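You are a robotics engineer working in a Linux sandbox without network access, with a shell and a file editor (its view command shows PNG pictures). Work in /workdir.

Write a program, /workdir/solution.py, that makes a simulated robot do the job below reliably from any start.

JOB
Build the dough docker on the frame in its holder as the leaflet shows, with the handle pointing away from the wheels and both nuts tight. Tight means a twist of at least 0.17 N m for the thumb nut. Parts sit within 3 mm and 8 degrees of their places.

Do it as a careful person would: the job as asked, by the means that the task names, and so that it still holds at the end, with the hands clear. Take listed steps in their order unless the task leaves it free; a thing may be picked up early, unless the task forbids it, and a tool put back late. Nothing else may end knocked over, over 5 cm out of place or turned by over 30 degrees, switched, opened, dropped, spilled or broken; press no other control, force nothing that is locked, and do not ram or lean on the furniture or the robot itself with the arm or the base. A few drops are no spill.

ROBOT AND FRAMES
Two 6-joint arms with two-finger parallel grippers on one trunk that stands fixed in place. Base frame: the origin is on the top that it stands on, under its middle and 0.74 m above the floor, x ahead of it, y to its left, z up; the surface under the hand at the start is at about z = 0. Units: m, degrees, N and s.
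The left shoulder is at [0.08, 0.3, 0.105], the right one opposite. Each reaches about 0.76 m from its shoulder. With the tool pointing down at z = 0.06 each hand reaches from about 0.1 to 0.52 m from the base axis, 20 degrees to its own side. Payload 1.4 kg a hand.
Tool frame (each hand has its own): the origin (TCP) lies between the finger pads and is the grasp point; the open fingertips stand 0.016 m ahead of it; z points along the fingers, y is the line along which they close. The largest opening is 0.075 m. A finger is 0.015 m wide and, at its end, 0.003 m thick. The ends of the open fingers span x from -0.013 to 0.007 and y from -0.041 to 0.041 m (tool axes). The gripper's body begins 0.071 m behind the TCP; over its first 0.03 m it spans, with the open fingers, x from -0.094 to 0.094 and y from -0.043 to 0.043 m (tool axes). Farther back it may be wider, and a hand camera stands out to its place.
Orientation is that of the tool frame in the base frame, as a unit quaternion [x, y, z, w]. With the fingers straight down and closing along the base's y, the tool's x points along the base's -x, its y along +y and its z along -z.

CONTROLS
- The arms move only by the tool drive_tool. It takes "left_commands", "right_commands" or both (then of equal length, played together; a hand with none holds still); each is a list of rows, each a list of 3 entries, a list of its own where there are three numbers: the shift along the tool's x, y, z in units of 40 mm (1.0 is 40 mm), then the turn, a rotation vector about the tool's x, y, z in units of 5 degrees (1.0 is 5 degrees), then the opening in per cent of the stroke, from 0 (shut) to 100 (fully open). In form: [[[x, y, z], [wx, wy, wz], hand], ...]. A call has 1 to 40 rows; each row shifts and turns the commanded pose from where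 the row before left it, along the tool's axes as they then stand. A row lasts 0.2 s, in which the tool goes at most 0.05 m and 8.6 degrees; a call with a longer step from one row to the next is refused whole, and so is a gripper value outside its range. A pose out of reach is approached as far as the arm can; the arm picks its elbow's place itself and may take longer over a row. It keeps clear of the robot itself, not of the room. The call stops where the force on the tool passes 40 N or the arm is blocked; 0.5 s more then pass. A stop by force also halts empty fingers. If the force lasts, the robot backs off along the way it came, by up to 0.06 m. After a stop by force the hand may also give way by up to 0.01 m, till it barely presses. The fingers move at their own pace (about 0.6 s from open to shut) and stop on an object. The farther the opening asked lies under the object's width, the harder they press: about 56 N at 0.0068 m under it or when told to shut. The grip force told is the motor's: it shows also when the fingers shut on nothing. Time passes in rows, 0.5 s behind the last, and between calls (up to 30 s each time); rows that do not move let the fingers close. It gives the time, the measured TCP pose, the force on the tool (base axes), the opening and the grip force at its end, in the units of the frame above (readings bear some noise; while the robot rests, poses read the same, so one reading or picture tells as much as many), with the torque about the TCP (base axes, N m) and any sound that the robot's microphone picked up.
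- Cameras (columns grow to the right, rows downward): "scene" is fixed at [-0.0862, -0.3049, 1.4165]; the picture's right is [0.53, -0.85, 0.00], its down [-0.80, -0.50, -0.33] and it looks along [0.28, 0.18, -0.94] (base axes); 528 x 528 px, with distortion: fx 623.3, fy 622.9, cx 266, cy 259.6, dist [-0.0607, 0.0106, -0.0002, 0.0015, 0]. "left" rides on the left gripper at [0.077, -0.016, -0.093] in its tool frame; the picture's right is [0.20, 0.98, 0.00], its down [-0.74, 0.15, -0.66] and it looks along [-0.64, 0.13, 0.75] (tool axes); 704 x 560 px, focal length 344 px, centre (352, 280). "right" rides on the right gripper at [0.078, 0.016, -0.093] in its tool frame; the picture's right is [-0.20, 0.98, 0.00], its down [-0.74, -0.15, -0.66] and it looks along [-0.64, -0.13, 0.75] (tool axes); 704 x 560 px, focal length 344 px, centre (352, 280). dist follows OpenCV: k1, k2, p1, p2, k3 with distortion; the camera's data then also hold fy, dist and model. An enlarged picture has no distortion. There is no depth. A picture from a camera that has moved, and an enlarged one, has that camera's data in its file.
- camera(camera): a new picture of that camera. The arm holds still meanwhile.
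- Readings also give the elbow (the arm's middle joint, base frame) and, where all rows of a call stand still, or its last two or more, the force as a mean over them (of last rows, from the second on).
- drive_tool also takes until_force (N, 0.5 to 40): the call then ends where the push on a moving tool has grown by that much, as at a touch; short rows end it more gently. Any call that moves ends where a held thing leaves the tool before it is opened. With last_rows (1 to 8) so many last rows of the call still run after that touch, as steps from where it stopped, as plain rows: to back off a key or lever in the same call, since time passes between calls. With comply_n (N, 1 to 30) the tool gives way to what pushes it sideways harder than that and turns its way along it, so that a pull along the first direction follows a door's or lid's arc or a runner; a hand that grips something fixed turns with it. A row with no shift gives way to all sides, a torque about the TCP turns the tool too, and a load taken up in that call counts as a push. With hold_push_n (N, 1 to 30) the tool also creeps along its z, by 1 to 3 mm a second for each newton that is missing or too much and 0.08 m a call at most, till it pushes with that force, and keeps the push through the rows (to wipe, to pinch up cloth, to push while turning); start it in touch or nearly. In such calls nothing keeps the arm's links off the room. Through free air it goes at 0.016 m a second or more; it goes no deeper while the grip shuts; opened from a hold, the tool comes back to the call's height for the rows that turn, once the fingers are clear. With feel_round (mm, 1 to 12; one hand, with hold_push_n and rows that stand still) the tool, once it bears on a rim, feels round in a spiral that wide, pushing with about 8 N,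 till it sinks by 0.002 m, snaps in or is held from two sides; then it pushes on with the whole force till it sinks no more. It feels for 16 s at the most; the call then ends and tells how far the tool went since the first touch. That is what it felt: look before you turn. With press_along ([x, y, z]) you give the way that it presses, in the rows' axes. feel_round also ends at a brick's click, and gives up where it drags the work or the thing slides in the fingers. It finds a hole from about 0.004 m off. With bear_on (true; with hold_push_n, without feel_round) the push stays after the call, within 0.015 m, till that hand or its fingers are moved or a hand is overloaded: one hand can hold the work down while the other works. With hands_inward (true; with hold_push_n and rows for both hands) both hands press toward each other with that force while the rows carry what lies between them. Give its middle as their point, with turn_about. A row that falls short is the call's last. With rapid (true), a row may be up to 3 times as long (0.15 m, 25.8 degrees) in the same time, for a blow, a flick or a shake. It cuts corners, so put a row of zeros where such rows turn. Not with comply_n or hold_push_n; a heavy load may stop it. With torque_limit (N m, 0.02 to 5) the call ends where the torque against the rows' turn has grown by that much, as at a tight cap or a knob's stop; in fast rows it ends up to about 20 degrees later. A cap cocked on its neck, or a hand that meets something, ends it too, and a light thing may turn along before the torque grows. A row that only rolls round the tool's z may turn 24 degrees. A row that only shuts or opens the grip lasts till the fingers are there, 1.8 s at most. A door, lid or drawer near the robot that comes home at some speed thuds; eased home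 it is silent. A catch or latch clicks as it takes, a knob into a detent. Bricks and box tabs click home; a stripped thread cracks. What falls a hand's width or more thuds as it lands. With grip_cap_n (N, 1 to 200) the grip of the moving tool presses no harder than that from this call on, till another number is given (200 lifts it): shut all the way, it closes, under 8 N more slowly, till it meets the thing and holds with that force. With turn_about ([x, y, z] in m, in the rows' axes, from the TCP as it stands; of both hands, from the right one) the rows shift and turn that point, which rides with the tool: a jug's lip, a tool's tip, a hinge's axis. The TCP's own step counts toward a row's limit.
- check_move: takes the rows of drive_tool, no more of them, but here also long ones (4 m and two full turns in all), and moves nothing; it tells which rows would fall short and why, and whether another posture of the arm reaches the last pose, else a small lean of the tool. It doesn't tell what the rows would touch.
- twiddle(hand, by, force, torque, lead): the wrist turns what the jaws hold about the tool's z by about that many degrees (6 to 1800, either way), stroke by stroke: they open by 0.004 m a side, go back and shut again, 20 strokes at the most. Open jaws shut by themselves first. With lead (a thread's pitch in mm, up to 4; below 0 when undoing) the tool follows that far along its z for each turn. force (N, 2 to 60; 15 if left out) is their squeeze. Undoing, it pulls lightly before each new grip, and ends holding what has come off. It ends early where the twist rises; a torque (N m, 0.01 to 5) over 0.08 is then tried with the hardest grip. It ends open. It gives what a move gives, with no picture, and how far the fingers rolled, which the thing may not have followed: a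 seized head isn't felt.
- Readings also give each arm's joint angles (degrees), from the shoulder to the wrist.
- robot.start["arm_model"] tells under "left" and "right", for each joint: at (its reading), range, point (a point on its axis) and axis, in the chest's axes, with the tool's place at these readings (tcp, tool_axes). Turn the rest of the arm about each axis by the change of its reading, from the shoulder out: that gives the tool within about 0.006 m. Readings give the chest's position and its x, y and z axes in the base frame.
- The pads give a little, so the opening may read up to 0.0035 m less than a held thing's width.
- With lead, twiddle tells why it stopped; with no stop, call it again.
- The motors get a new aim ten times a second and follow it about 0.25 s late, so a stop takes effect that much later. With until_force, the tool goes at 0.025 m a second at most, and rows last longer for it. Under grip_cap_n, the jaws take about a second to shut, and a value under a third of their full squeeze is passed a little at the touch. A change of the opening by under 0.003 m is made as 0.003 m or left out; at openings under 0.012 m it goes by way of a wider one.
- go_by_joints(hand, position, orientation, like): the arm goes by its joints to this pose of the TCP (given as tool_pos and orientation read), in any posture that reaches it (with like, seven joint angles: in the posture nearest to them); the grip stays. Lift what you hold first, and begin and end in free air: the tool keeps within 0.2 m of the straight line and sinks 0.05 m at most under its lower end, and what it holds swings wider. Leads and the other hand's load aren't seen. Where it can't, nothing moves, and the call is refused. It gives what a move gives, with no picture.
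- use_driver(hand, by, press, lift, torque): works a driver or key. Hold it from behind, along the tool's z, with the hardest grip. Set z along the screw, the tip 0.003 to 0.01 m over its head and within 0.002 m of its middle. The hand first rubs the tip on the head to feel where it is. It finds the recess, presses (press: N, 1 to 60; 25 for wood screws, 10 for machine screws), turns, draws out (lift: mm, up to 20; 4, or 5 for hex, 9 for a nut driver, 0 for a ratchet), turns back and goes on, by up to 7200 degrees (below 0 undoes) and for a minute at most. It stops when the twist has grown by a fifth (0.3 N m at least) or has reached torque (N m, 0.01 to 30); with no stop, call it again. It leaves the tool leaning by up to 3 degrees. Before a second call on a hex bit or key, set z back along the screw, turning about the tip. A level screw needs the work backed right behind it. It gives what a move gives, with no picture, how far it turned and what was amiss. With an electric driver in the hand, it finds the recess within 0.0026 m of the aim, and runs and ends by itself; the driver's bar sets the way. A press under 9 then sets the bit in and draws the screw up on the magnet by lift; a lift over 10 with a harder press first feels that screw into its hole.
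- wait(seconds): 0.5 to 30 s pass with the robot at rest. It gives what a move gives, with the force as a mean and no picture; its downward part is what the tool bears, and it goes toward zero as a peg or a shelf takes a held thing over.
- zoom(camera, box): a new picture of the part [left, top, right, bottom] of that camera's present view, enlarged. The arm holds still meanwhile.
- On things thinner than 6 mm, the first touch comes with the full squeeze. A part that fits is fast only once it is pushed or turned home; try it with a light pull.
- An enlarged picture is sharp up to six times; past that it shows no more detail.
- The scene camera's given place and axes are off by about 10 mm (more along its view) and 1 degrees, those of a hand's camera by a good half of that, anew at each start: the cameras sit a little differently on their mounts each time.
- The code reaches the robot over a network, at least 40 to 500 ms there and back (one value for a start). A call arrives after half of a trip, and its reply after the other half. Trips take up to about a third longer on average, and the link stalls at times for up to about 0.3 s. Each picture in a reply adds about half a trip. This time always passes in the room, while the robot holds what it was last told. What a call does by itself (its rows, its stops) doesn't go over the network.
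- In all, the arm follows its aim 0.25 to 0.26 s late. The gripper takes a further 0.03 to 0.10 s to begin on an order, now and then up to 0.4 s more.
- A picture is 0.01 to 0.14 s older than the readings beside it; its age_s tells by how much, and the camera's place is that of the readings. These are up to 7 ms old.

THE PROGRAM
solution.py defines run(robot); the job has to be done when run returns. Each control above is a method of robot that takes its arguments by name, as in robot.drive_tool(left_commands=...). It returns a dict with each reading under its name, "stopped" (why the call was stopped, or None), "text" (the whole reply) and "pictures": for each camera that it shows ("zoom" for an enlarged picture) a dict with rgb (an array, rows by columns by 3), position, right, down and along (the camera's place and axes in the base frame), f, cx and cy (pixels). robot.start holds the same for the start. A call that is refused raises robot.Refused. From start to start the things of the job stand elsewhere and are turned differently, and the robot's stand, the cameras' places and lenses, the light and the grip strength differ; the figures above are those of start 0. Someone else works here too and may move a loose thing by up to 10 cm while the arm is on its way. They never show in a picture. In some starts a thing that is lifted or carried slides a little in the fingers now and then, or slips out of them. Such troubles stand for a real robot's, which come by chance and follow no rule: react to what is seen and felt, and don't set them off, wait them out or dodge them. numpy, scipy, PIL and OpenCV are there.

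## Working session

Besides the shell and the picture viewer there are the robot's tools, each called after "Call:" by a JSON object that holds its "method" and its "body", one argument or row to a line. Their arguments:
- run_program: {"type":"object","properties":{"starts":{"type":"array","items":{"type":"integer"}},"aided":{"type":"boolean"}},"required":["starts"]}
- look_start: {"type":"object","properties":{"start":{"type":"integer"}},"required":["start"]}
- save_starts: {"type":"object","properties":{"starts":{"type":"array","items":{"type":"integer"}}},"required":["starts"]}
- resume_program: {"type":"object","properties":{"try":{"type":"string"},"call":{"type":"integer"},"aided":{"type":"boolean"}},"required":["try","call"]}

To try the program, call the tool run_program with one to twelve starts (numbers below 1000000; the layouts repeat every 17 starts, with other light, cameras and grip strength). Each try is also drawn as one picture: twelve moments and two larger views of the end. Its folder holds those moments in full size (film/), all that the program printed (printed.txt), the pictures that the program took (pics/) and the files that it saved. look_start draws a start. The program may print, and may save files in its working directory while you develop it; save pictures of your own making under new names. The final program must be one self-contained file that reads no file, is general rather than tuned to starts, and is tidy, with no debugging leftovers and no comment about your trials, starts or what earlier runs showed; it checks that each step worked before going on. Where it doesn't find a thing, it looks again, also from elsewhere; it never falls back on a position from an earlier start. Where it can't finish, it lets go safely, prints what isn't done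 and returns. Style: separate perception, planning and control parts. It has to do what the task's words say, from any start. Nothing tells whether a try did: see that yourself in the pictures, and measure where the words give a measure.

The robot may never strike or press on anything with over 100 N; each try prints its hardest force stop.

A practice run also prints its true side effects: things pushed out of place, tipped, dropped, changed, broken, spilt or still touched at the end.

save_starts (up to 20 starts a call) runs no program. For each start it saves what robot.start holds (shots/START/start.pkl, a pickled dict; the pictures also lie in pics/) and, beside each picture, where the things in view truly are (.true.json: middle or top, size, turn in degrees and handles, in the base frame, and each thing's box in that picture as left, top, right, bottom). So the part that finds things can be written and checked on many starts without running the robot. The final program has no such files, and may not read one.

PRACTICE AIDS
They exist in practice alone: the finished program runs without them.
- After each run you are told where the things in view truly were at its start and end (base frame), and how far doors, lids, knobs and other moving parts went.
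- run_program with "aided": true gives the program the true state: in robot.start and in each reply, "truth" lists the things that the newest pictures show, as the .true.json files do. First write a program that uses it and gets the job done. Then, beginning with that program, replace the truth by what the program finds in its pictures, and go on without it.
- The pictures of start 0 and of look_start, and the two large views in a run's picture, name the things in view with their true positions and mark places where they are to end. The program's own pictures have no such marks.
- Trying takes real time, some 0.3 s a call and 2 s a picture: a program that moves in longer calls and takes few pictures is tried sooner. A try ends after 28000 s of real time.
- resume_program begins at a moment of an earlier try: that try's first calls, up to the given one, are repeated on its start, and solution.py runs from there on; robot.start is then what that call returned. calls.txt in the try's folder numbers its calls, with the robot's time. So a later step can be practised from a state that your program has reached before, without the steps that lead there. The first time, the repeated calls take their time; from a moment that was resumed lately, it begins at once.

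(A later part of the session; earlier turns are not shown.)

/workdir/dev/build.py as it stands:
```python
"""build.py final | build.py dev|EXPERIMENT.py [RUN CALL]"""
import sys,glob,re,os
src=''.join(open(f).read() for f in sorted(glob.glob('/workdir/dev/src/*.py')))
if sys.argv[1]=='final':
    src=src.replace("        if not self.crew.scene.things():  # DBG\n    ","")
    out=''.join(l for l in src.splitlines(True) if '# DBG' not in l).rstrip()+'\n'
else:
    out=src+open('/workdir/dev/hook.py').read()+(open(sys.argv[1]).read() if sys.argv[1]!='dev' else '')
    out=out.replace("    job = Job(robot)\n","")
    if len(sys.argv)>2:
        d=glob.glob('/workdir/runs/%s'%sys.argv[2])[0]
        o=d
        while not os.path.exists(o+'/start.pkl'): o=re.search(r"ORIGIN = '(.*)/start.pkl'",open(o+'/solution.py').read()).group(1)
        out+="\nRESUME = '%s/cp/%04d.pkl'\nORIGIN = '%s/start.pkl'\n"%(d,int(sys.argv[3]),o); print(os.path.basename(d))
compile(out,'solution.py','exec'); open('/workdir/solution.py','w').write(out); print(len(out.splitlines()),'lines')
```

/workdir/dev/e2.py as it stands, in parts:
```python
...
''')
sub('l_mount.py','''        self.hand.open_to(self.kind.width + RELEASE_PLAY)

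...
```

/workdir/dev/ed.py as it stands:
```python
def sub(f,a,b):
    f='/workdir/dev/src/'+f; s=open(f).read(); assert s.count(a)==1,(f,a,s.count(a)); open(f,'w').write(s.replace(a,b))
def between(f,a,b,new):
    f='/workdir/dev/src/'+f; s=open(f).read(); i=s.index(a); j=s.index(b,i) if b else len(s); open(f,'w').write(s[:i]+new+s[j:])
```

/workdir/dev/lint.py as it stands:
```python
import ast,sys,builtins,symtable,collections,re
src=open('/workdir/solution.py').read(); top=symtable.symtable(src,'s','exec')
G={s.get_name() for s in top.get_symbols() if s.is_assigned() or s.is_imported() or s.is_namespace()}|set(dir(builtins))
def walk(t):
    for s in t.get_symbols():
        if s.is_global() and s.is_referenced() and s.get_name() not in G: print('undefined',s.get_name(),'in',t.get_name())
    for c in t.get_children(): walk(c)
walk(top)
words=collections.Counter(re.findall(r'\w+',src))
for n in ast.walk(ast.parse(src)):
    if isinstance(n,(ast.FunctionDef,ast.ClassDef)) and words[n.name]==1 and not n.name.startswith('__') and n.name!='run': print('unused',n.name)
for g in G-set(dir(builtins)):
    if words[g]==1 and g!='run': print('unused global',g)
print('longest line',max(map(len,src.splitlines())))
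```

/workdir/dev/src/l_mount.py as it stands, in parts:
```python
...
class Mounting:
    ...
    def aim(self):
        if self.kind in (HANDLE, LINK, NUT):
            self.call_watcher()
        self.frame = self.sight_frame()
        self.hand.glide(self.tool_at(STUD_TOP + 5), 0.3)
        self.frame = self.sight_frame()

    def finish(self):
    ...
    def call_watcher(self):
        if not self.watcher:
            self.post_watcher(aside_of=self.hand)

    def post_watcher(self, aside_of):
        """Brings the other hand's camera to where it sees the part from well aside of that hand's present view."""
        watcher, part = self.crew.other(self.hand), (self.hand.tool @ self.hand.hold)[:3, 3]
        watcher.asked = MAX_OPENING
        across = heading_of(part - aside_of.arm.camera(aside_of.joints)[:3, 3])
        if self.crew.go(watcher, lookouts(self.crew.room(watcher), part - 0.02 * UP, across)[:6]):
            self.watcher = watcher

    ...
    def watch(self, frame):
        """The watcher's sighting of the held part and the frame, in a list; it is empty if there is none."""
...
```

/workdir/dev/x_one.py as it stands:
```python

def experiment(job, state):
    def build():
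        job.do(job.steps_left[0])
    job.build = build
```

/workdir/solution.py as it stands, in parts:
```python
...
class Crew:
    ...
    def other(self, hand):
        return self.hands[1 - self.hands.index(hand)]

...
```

Call:
{"method": "resume_program", "body": {
  "try": "028_start138",
  "call": 395,
  "aided": true
}}

```text
start 138: the program ran to its end; ended at 657 s after 43 calls; force stops 0; side effects: none; picture: runs/029_start138/film.png
truly, at the start (base frame, m): docker wheel middle [0.209, 0.034, 0.007], turned -1.0 degrees; spacer ring middle [0.138, 0.292, 0.005], turned -110.0 degrees; docker wheel middle [0.48, 0.365, 0.007], turned -99.0 degrees; spacer ring middle [0.398, 0.061, 0.005], turned 18.0 degrees; docker wheel middle [0.348, 0.356, 0.007], turned 142.0 degrees; spacer ring middle [0.211, 0.278, 0.005], turned 140.0 degrees; docker wheel middle [0.338, 0.129, 0.007], turned -152.0 degrees; spacer ring middle [0.292, -0.027, 0.005], turned 66.0 degrees; docker wheel middle [0.128, 0.101, 0.007], turned -113.0 degrees; long sleeve middle [0.454, 0.063, 0.021], turned -34.0 degrees; long sleeve middle [0.458, -0.013, 0.021], turned -161.0 degrees; docker handle middle [0.191, -0.117, 0.013], turned -165.0 degrees; top link middle [0.297, -0.265, 0.016], turned -88.0 degrees; thumb nut middle [0.423, -0.342, 0.009], turned 23.0 degrees; thumb nut middle [0.427, -0.183, 0.009], turned 138.0 degrees; docker frame middle [0.4, -0.06, 0.081], turned -90.0 degrees
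truly, at the end (base frame, m): docker wheel middle [0.4, -0.034, 0.099], turned -43.0 degrees; spacer ring middle [0.4, -0.034, 0.111], turned -70.0 degrees; docker wheel middle [0.4, -0.035, 0.028], turned -148.0 degrees; docker wheel middle [0.4, -0.034, 0.052], turned 104.0 degrees; spacer ring middle [0.401, -0.034, 0.087], turned 49.0 degrees; docker wheel middle [0.4, -0.034, 0.076], turned -148.0 degrees; docker wheel middle [0.401, -0.034, 0.123], turned 174.0 degrees; long sleeve middle [0.4, -0.087, 0.042], turned 24.0 degrees; long sleeve middle [0.458, -0.013, 0.021], turned -161.0 degrees; docker handle middle [0.4, -0.142, 0.076], turned -90.0 degrees; top link middle [0.297, -0.265, 0.016], turned -88.0 degrees; thumb nut middle [0.423, -0.342, 0.009], turned 23.0 degrees; thumb nut middle [0.301, 0.242, 0.009], turned -173.0 degrees; feed bridge middle [0.18, 0.82, 0.045], turned -93.0 degrees
The dough docker is built, and both nuts are tight.
```

```bash
cd /workdir/dev; grep -E " (PLAN|frame|watch|fused|astray|EDGE|STIR|POST|SETBACK|TOUCH)" ../runs/029_start138/log.txt| cut -c1-150 | head -40; python3 build.py x_one.py 026_start128 445
```

```text
 395     0 PLAN handle on the square post, 43 mm up right [244.5 -98.8] 16/30 0.9 True 3 [ 0.  0. 40.]
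 411   613 frame 0.49 204 [ 28.5   0.3 167.2] lean [ 0.4 -0.3] est-true [ 0.   0.5 -0.7] yaw -0.0 true tilt 0 est 0.3
 412   613 watch 0.53 0.63 199 [ 27.1   2.3 166.6] lean [-0.7 -2.3] from 87
 412   613 fused [ 26.8   0.1 166.8] lean [-0.5 -1.1] true mid [ 83.   -0.  180.5] tilt 1 frame tilt 0
 412   613 astray [ 0.4 -0.9 -1.1]
 414   616 frame 0.0 0 [ 25.5  -4.4 151.2] lean [0.5 0.4] est-true [ 4.7 -1.5 -1.6] yaw -0.0 true tilt 0 est 0.3
 415   616 watch 0.53 0.58 152 [ 24.2  -7.6 151.2] lean [-1.1 -0.6] from 87
 418   623 watch 0.46 0.62 307 [ 21.1  -0.3 149.9] lean [-0.8  0.2] from 8
 418   623 fused [ 24.6  -0.1 149.9] lean [-0.9 -0.1] true mid [ 81.   -0.  163.5] tilt 1 frame tilt 0
 418   623 astray [ 0.8 -2.1 -0.6]
 423   629 frame 0.43 159 [ 27.9   1.  138.5] lean [1.8 0.3] est-true [ 1.  -1.9  0.3] yaw -0.0 true tilt 0 est 0.3
 424   629 watch 0.47 0.67 276 [ 23.    1.3 139. ] lean [1.6 0.1] from 8
 424   629 fused [ 27.1   1.7 138.4] lean [1.6 0.2] true mid [ 84.    1.  151.5] tilt 1 frame tilt 0
 424   629 astray [ 0.5 -2.2 -0.2]
 424   629 EDGE 150.0 None 138.37 [-1.5  1.1 -0.7]
 427   634 frame 0.41 194 [ 27.5  -0.2 128.5] lean [1.  0.1] est-true [ 0.2 -1.1  1. ] yaw 0.1 true tilt 0 est 0.8
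 428   634 watch 0.46 0.58 283 [ 24.9   0.3 130.3] lean [-0.3  1.9] from 7
 428   634 fused [ 27.8   0.3 129.6] lean [0.1 1. ] true mid [ 83.   -0.  143.5] tilt 1 frame tilt 0
 428   634 astray [ 0.1  0.5 -0.5]
 428   634 EDGE 133.0 None 129.58 [ 0.1 -0.6 -3.5]
 429   638 down 110 [-0.4  0.3 -0.3] [2.7, 1.3, 0.5] handle [ 400 -142  123] y-91 t1 | frame [400 -60  81] y-90 t0
 430   640 down 90 [-0.4  0.1 -0.9] [-3.9, -0.5, -1.1] handle [ 400 -142  104] y-91 t1 | frame [400 -60  81] y-90 t0
 431   641 down 70 [-0.2 -0.1 -1.8] [4.4, 1.5, 2.4] handle [ 400 -143   85] y-91 t1 | frame [400 -60  81] y-90 t0
 433   643 POST 0.64 230 0.54 [25.6 -0.  65.6] lean [ 1.3 -0.2] seat 64.0
026_start128
2679 lines
```

Call:
{"method": "resume_program", "body": {
  "try": "026_start128",
  "call": 445,
  "aided": true
}}

```text
start 128: the program ran to its end; ended at 790 s after 39 calls; force stops 0; side effects: none; picture: runs/030_start128/film.png
truly, at the start (base frame, m): docker wheel middle [0.516, 0.452, 0.007], turned 69.0 degrees; spacer ring middle [0.384, 0.265, 0.005], turned -133.0 degrees; docker wheel middle [0.309, 0.321, 0.007], turned 159.0 degrees; spacer ring middle [0.55, 0.252, 0.005], turned -92.0 degrees; docker wheel middle [0.578, 0.169, 0.007], turned -159.0 degrees; spacer ring middle [0.488, 0.219, 0.005], turned 13.0 degrees; docker wheel middle [0.513, 0.322, 0.007], turned 68.0 degrees; long sleeve middle [0.525, -0.504, 0.021], turned 127.0 degrees; long sleeve middle [0.351, -0.375, 0.021], turned 78.0 degrees; docker handle middle [0.44, -0.184, 0.013], turned -130.0 degrees; top link middle [0.346, -0.221, 0.016], turned -88.0 degrees; thumb nut middle [0.269, -0.159, 0.009], turned 123.0 degrees; thumb nut middle [0.496, -0.328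, 0.009], turned 58.0 degrees; docker frame middle [0.45, -0.01, 0.081], turned -90.0 degrees; leaflet middle [0.651, -0.109, 0.133], turned -87.0 degrees
truly, at the end (base frame, m): docker wheel middle [0.45, 0.016, 0.123], turned -5.0 degrees; spacer ring middle [0.45, 0.015, 0.111], turned -78.0 degrees; docker wheel middle [0.45, 0.016, 0.052], turned -4.0 degrees; spacer ring middle [0.45, 0.016, 0.064], turned -163.0 degrees; docker wheel middle [0.45, 0.016, 0.099], turned 104.0 degrees; spacer ring middle [0.45, 0.015, 0.087], turned -128.0 degrees; docker wheel middle [0.45, 0.015, 0.028], turned 178.0 degrees; spacer ring middle [0.451, 0.015, 0.04], turned -17.0 degrees; docker wheel middle [0.45, 0.015, 0.076], turned 32.0 degrees; long sleeve middle [0.451, -0.036, 0.042], turned -154.0 degrees; long sleeve middle [0.351, -0.375, 0.021], turned 78.0 degrees; docker handle middle [0.45, -0.092, 0.075], turned -90.0 degrees; top link middle [0.346, -0.221, 0.016], turned -88.0 degrees; thumb nut middle [0.269, -0.159, 0.009], turned 123.0 degrees; thumb nut middle [0.496, -0.328, 0.009], turned 58.0 degrees
The dough docker is built, and both nuts are tight.
```

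```bash
cd /workdir/dev; grep -E " (PLAN|frame|watch|fused|astray|EDGE|STIR|POST|SETBACK|TOUCH)" ../runs/030_start128/log.txt| cut -c1-150 | head -30; cat src/g_plan.py | head -250
```

```text
 445     0 PLAN handle on the square post, 43 mm up right [ 475.6 -140.8] 49/35 2.6 True 3 [ 0.  0. 40.]
 461   754 frame 0.44 196 [ 30.   -2.7 168.7] lean [0.  1.6] est-true [-2.   1.8 -1.7] yaw 0.1 true tilt 0 est 0.3
 462   754 watch 0.53 0.57 207 [ 28.1  -0.9 167.7] lean [-0.6 -0.6] from 87
 462   754 fused [ 27.8  -2.7 167.9] lean [-0.5  0.6] true mid [ 84.   -2.  181.5] tilt 1 frame tilt 0
 462   754 astray [-0.2 -0.  -1.6]
 464   758 frame 0.48 260 [ 28.8  -0.9 154.6] lean [0.2 1.1] est-true [-1.6  1.8 -1.2] yaw 0.1 true tilt 0 est 0.4
 465   758 watch 0.53 0.65 204 [ 26.5  -0.2 153.5] lean [ 0.1 -0.5] from 87
 465   758 fused [ 26.5  -0.5 153.6] lean [0.  0.4] true mid [ 82.    0.  166.5] tilt 1 frame tilt 0
 465   758 astray [ 0.5 -1.  -1. ]
 469   764 frame 0.49 286 [ 27.7   0.4 137.4] lean [-0.2  0.3] est-true [-1.5  1.3 -1. ] yaw 0.3 true tilt 0 est 0.3
 470   764 watch 0.49 0.52 213 [ 27.2   3.6 135.9] lean [-0.4  0.8] from 87
 470   764 fused [ 26.9   1.  136.7] lean [-0.2  0.4] true mid [ 83.    0.  150.5] tilt 1 frame tilt 0
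 470   764 astray [-0.1  1.2 -0.9]
 470   764 EDGE 150.0 None 136.66 [-0.2 -0.1  0.9]
 474   771 frame 0.48 286 [ 27.7  -0.3 125.1] lean [0.1 0.3] est-true [-2.   1.7 -0.8] yaw 0.4 true tilt 0 est 0.1
 475   771 watch 0.47 0.51 212 [ 27.    0.9 123.9] lean [-0.6  1.4] from 87
 475   771 fused [ 26.8   0.  124.4] lean [-0.2  0.6] true mid [ 83.   -1.  137.5] tilt 1 frame tilt 0
 475   771 astray [-0.6  1.7 -0.5]
 475   771 EDGE 133.0 None 124.41 [0.4 0.  1.2]
 476   774 down 124 [0.2 0.5 1.1] [3.2, 2.3, 0.5] handle [449 -93 136] y-91 t1 | frame [450 -10  81] y-90 t0
 478   776 POST 0.6 209 0.51 [28.   0.1 66.1] lean [0.1 0.3] seat 64.0
 479   776 POST 0.59 210 0.51 [26.8  0.5 65.2] lean [ 0.2 -0.8] seat 64.0
# =============================================================================
# Planning: what the arms must keep clear of
# =============================================================================
TABLE = box((-2000, -2000, -500), (2000, 2000, 0))
TRUNK = cylinder(58, 0, 900)
HEADROOM = 22 * MM        # kept over the table on the way, for parts that lie where they are not expected


@lru_cache(maxsize=32)
def finger_balls(opening):
    """Balls (x, y, z, radius) that fill both fingers at that opening (mm), in the tool's axes."""
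    balls = []
    for z in (14, 10, 6, 2, -3, -8, -14, -21, -30, -41):
        thickness = np.interp(z, (-48, -13.3, 16), (20.5, 6.4, 1.8))
        radius = max(thickness / 2, 2.0)
        front = np.interp(z, (-48, -25, 16), (-58, -40, -7.4))
        for x in np.linspace(front + radius, 7.2 - radius, round((7.2 - front) / (2.4 * radius)) + 1):
            balls += [(x, side * (opening + thickness) / 2, z, radius) for side in (-1, 1)]
    return np.array(balls) * MM


def gripper_balls(arm):
    camera = arm.read_mount[:3, 3] / MM
    balls = [(x, y, -69, 17) for x in (-80, -55, -30, -5) for y in (-36, -12, 12, 36)]
    balls += [(-44, 0, -105, 32), (-44, 0, -140, 32), (-44, 0, -170, 42)]
    balls += [(*camera, 17), (*(camera + (9, 0, -22)), 20)]
    balls += [(*(camera + share * ((-20, 0, -125) - camera)), 8) for share in (0.3, 0.5, 0.7)]
    return np.array(balls) * MM


def part_balls(kind, hold):
    """Balls that fill a held part, in the tool's axes."""
    low, high = np.array(kind.solids[-1].half), kind.height * MM
    radius = min(high, kind.width * MM) / 2
    reach = np.maximum(low[:2] + kind.solids[-1].radius - radius, 0)
    spots = [np.linspace(-r, r, round(2 * r / radius) + 1) for r in (*reach, high / 2 - radius)]
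    centres = np.array(list(itertools.product(*spots)))
    if kind.solids[-1].radius:
        centres[:, :2] *= np.minimum(1, reach[0] / (np.linalg.norm(centres[:, :2], axis=1, keepdims=True) + 1e-9))
    centres = carried(hold, centres + kind.solids[-1].pose[:3, 3])
    return np.column_stack([centres, np.full(len(centres), radius)])


def rod_between(a, b, radius):
    return Solid(pose((a + b) / 2, shortest_turn(UP, b - a)), UP * (np.linalg.norm(b - a) / 2 + 0.6 * radius), radius)


def arm_solids(arm, joints):
    shoulder, elbow, knuckle, wrist = arm.bones(joints)
    tool = arm.tool(joints)
    return [rod_between(shoulder, elbow, 0.04), rod_between(elbow, knuckle, 0.06), rod_between(knuckle, wrist, 0.045),
            box((-100, -60, -170), (15, 60, 16)).at(tool), box((0, -35, -130), (95, 35, -75)).at(tool)]


def foot_solids(arm, berth):
    """An arm's column and the flat plate under it, with a berth (mm) round them."""
    place = pose((*arm.base[:2], 0))
    plate = Solid(place, np.array([40, 102, 8 + berth]) * MM, berth * MM)
    return [cylinder(20 + berth, 0, 135 + berth).at(place), plate]


def gaps(balls, solids, horizon=0.03):
    """For each stack of balls (n, m, 4) the least gap to any of the solids, up to the horizon."""
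    least = np.full(len(balls), horizon)
    if not len(balls):
        return least
    middle = balls[..., :3].mean(1)
    extent = (np.linalg.norm(balls[..., :3] - middle[:, None], axis=-1) + balls[..., 3]).max(1)
    for solid in solids:
        near = np.flatnonzero(solid.distances(middle) < extent + horizon)
        if len(near):
            least[near] = np.minimum(least[near], (solid.distances(balls[near, :, :3]) - balls[near, :, 3]).min(1))
    return least


def placed(balls, poses):
    centres = balls[:, :3] @ poses[:, :3, :3].transpose(0, 2, 1) + poses[:, None, :3, 3]
    return np.concatenate([centres, np.broadcast_to(balls[:, 3:], centres.shape[:2] + (1,))], axis=-1)


def balls_along(a, b, shares, radius):
    centres = a[:, None] + np.array(shares)[:, None] * (b - a)[:, None]
    return np.concatenate([centres, np.full(centres.shape[:2] + (1,), radius)], axis=-1)


class Room:
    """The free room of one arm, with the other arm at the given joint angles; shunned poses have failed before.

    The margin is kept from the joints' limits (degrees) and from obstacles (mm).
    """

    def __init__(self, arm, scene, other, other_joints, shunned=(), margin=3.0):
        self.arm, self.scene, self.shunned, self.margin = arm, scene, shunned, margin
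        self.far = scene.furniture() + [TRUNK] + foot_solids(other, 20)[:1] + arm_solids(other, other_joints)
        self.fixed = self.far + foot_solids(arm, 10)[:1] + scene.fixtures()
        self.berths = foot_solids(other, 70) + foot_solids(arm, 28)     # where the robot may refuse to go

    def things(self, but=None):
        return [solid for thing in self.scene.things() if thing is not but for solid in thing.solids()]

    def body_gap(self, joints, tools, solids):
        shoulder, elbow, knuckle, wrist = self.arm.bones(joints)
        gripper = placed(gripper_balls(self.arm), tools)
        upper_arm = balls_along(shoulder, elbow, (0.3, 0.55, 0.8, 1.0), 0.042)
        forearm = np.concatenate([balls_along(elbow, knuckle, (0.25, 0.5, 0.75, 1.0), 0.045),
                                  balls_along(knuckle, wrist, (0.5,), 0.042)], axis=1)
        hand = np.concatenate([gripper, placed(np.array([(0, 0, -0.01, 0.045)]), tools)], axis=1)
        offsets, along = hand[..., :3] - shoulder[:, None], unit(elbow - shoulder)[:, None]
        offsets -= np.clip(np.sum(offsets * along, -1, keepdims=True), 0, UPPER_ARM) * along
        own = np.min(np.linalg.norm(offsets, axis=-1) - hand[..., 3], axis=1) - 0.032
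        return np.min([gaps(gripper, solids), gaps(forearm, solids), gaps(upper_arm, self.far), own], axis=0)

    def gap(self, joints, opening, load=None):
        """The least gap of the whole arm, and of the balls that it carries, to anything."""
        tools = self.arm.tool(joints)
        balls = finger_balls(round(opening)) if load is None else np.vstack([finger_balls(round(opening)), load])
        solids = self.fixed + self.things() + [TABLE.at(pose(UP * HEADROOM))]
        return np.minimum(self.body_gap(joints, tools, solids), gaps(placed(balls, tools), solids))

    def cost(self, tools, opening, target=None):
        """How awkward each pose is, with the fingers round the target; infinite where it can't be taken."""
        shape, tools = tools.shape[:-2], tools.reshape(-1, 4, 4)
        joints = self.arm.joints_for(tools)
        slack = self.arm.slack(joints)
        cost = np.full(len(tools), np.inf)
        for T in self.shunned:
            alike = np.sum(tools[:, :3, :3] * T[:3, :3], axis=(1, 2)) > 1 + 2 * np.cos(np.radians(9))
            slack[alike & (np.linalg.norm(tools[:, :3, 3] - T[:3, 3], axis=1) < 0.025)] = 0
        good = np.flatnonzero(slack > self.margin)
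        solids = self.fixed + self.things(but=target)
        body = self.body_gap(joints[good], tools[good], solids + [TABLE] + (target.solids() if target else [])) / MM
        good, body = good[body > self.margin], body[body > self.margin]
        balls = placed(finger_balls(round(opening)), tools[good])
        fingers, floor = gaps(balls, solids) / MM, gaps(balls, [TABLE]) / MM
        berth = sum(np.maximum(10 - gaps(placed(part, tools[good]), self.berths) / MM, 0)
                    for part in (gripper_balls(self.arm), finger_balls(round(opening))))
        awkward = (np.maximum(1 - slack[good] / 12, 0) ** 2 * 6 + np.maximum(1 - body / 15, 0) ** 2 * 8 + 0.3 * berth
                   + np.maximum(1 - fingers / 8, 0) ** 2 * 6 + (joints[good, 4] / 60) ** 2 + (joints[good, 5] / 110) ** 2)
        cost[good] = np.where(np.minimum(fingers, floor) > 0.4 * self.margin, awkward, np.inf)
        return cost.reshape(shape)

    def hindrance(self, tools, thing):
        """How badly other things stand between the camera and a part, from each pose; infinite if they hide it."""
        eyes = (tools @ self.arm.camera_in_tool)[:, :3, 3]
        line = balls_along(np.broadcast_to(thing.middle, eyes.shape), eyes, np.linspace(0.15, 1, 12), 0.0)
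        gap = gaps(line, self.fixed + self.things(but=thing)) / MM
        return np.where(gap > 0, 4 * np.maximum(1 - gap / 10, 0), np.inf)

    def routes(self, start, goal, opening, load=None):
        """Joint angles to pass through from start to goal, clear of everything: all such ways, the best first."""
        if self.arm.slack(goal) < 0:
            return
        ends = self.arm.tool(np.array([start, goal]))[:, :3, 3]
        end_gaps = self.gap(np.array([start, goal]), opening, load)
        known = {}

        def free(a, b, margin):
            key = (a.tobytes(), b.tobytes(), margin)
            if key not in known:
                joints = np.linspace(a, b, int(np.abs(b - a).max() / 1.5) + 3)
                away = np.linalg.norm(self.arm.tool(joints)[:, None, :3, 3] - ends, axis=-1)
                needed = np.minimum(margin, (end_gaps - 1.5 * MM + 0.25 * away).min(1))
                known[key] = bool(np.all(self.gap(joints, opening, load) >= needed))
            return known[key]

        outs, ins = self.stopovers(start), self.stopovers(goal)
        ways = [[]] + [[via] for via in outs + ins] + [[a, b] for a in outs for b in ins]
        ways = sorted(([start, *way, goal] for way in ways),
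                      key=lambda way: np.abs(np.diff(way, axis=0)).max(1).sum() + 8 * len(way))
        for margin in (22 * MM, 10 * MM):
            for way in ways:
                if all(free(a, b, margin) for a, b in zip(way[:1] + way[-2:0:-1], way[1:2] + way[:1:-1])):
                    yield way[1:]

    def stopovers(self, joints):
        """Postures above this one and nearer to the shoulder."""
        T = self.arm.tool(joints)
        inward = unit((self.arm.base - T[:3, 3]) * (1, 1, 0))
        poses = [shifted(T, UP * up + inward * back) for up in (0.03, 0.07, 0.13) for back in (0, 0.07)]
        poses += [shifted(T, UP * up + inward * 0.16) for up in (0.04, 0.11)]
        poses += [tool_pose((*self.arm.base[:2], 0) + reach * direction(joints[0]) + UP * height, joints[0], 35)
                  for reach, height in ((0.27, 0.13), (0.27, 0.25), (0.38, 0.23))]
        return [via for via in self.arm.joints_for(np.array(poses)) if self.arm.slack(via) > 2]


# =============================================================================
# Planning: grasps
# =============================================================================
HOVER = 40 * MM           # from a grasp to where the hand looks before it goes down
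APPROACH = (18, 14, 10)   # mm of a part's underside above the studs, where the hand looks first; the most that it can
FINGER_PLAY = 14.0        # mm by which the fingers open wider than the part
RELEASE_PLAY = 8.0
REGRIP = 5.0              # the cost of setting a part down and taking it again


@lru_cache(maxsize=8)
def grips(kind):
    """Tool poses in the part's axes that take it between the fingertips, and what each costs."""
    poses, costs = [], []
    for (x, height, roll, cost), heading, tilt in itertools.product(kind.sites, (0, 180), range(-50, 61, 5)):
        if heading and kind.spin < 360:
            continue
        R = tool_pose((0, 0, 0), heading, tilt)[:3, :3]
        lowest = R @ (np.copysign(7.0, tilt), 0, 16)
        lead = np.interp(tilt, (-25, 25), (-1, 1)) * (7.5 if kind is WHEEL else 5.5 if height < 4.5 else 3.5)
        over = R @ (lead, 0, 16)
        level = pose(np.array([x - over[0], 0, height - lowest[2]]) * MM, R)
        poses.append(turned_about(level, UP * kind.height / 2 * MM, turn([roll, 0, 0])))
        costs.append(cost + ((tilt - 32) / 20) ** 2 + (20 if kind is WHEEL and not 25 <= abs(tilt) <= 60 else 0))
    return np.array(poses), np.array(costs)


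def spins(step, finest=10):
    return np.array([upright((0, 0, 0), angle) for angle in np.arange(0, 360, step or finest)])


@dataclass
class Transfer:
    """How a part is taken from where it lies, and where it is taken to."""
    arm: Arm
    thing: Thing
    grip: np.ndarray      # the tool in the part's axes
    pick: np.ndarray      # the tool where it takes the part
    stop: np.ndarray      # where the part is set down for a better grip; None if it goes straight to its seat
    cost: float


def lifted(poses, heights):
    poses = np.repeat(poses[..., None, :, :], len(heights), axis=-3)
    poses[..., 2, 3] += heights
    return poses


def likenesses(thing):
    """The poses of a part that cannot be told from its own, and that do not stand on their heads."""
    poses = thing.pose @ spins(thing.kind.spin)
    if thing.kind is not NUT:
        poses = np.concatenate([poses, poses @ pose(UP * thing.kind.height * MM, turn([180, 0, 0]))])
    return poses[poses[:, 2, 2] > min(-0.5, poses[:, 2, 2].max() - 0.1)]


def ways_out(room, thing, tools):
    """For each grasp the shift to where the hand looks first, straight up or else slanting back, and its cost."""
    slanting = HOVER * (0.7 * UP - 1.1 * unit(tools[:, :3, 2] * (1, 1, 0)))
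    outs, cost = np.zeros((len(tools), 3)), np.full(len(tools), np.inf)
    for shifts, extra in ((np.broadcast_to(HOVER * UP, outs.shape), 0), (slanting, 8)):
        left = np.isinf(cost)
        outs[left] = shifts[left]
        poses = np.repeat(tools[None, left], 2, axis=0)
        poses[..., :3, 3] += np.multiply.outer((0.5, 1), outs[left])
```

```bash
cd /workdir/dev; export OMP_NUM_THREADS=1; cat > e3.py <<'EOF'
from ed import *
sub('l_mount.py','''            self.call_watcher()
            frame, sightings = self.frame, self.watch(self.frame)
            self.post_watcher(aside_of=self.crew.other(hand))
            sightings += self.watch(frame)
''','''            frame, sightings = self.frame, []
            self.call_watcher()
            for aside_of in (self.crew.other(hand), hand):      # the part hides the frame, so the watcher takes two views
                self.post_watcher(aside_of)
                sightings += self.watch(frame)
''')
EOF
python3 e3.py; python3 build.py final; python3 lint.py; awk '{ if (length($0)>130) n++; if (length($0)>120) m++ } END {print n, m}' ../solution.py; head -32 ../solution.py; python3 build.py dev
```

```text
2552 lines
longest line 139
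4 35
import itertools
import re
from contextlib import contextmanager
from dataclasses import dataclass, field
from functools import lru_cache

import cv2
import numpy as np
from scipy.optimize import least_squares
from scipy.spatial import ConvexHull
from scipy.spatial.transform import Rotation

cv2.setNumThreads(1)

# =============================================================================
# Geometry: poses are 4 x 4 matrices in metres, angles are in degrees
# =============================================================================
MM = 1e-3
UP = np.array([0.0, 0.0, 1.0])


def unit(v):
    return v / np.maximum(np.linalg.norm(v, axis=-1, keepdims=True), 1e-12)


def wrap(angle, period=360.0):
    return (angle + period / 2) % period - period / 2


def direction(angle):
    """Level unit vector with that heading."""
    a = np.radians(angle)
2672 lines
```

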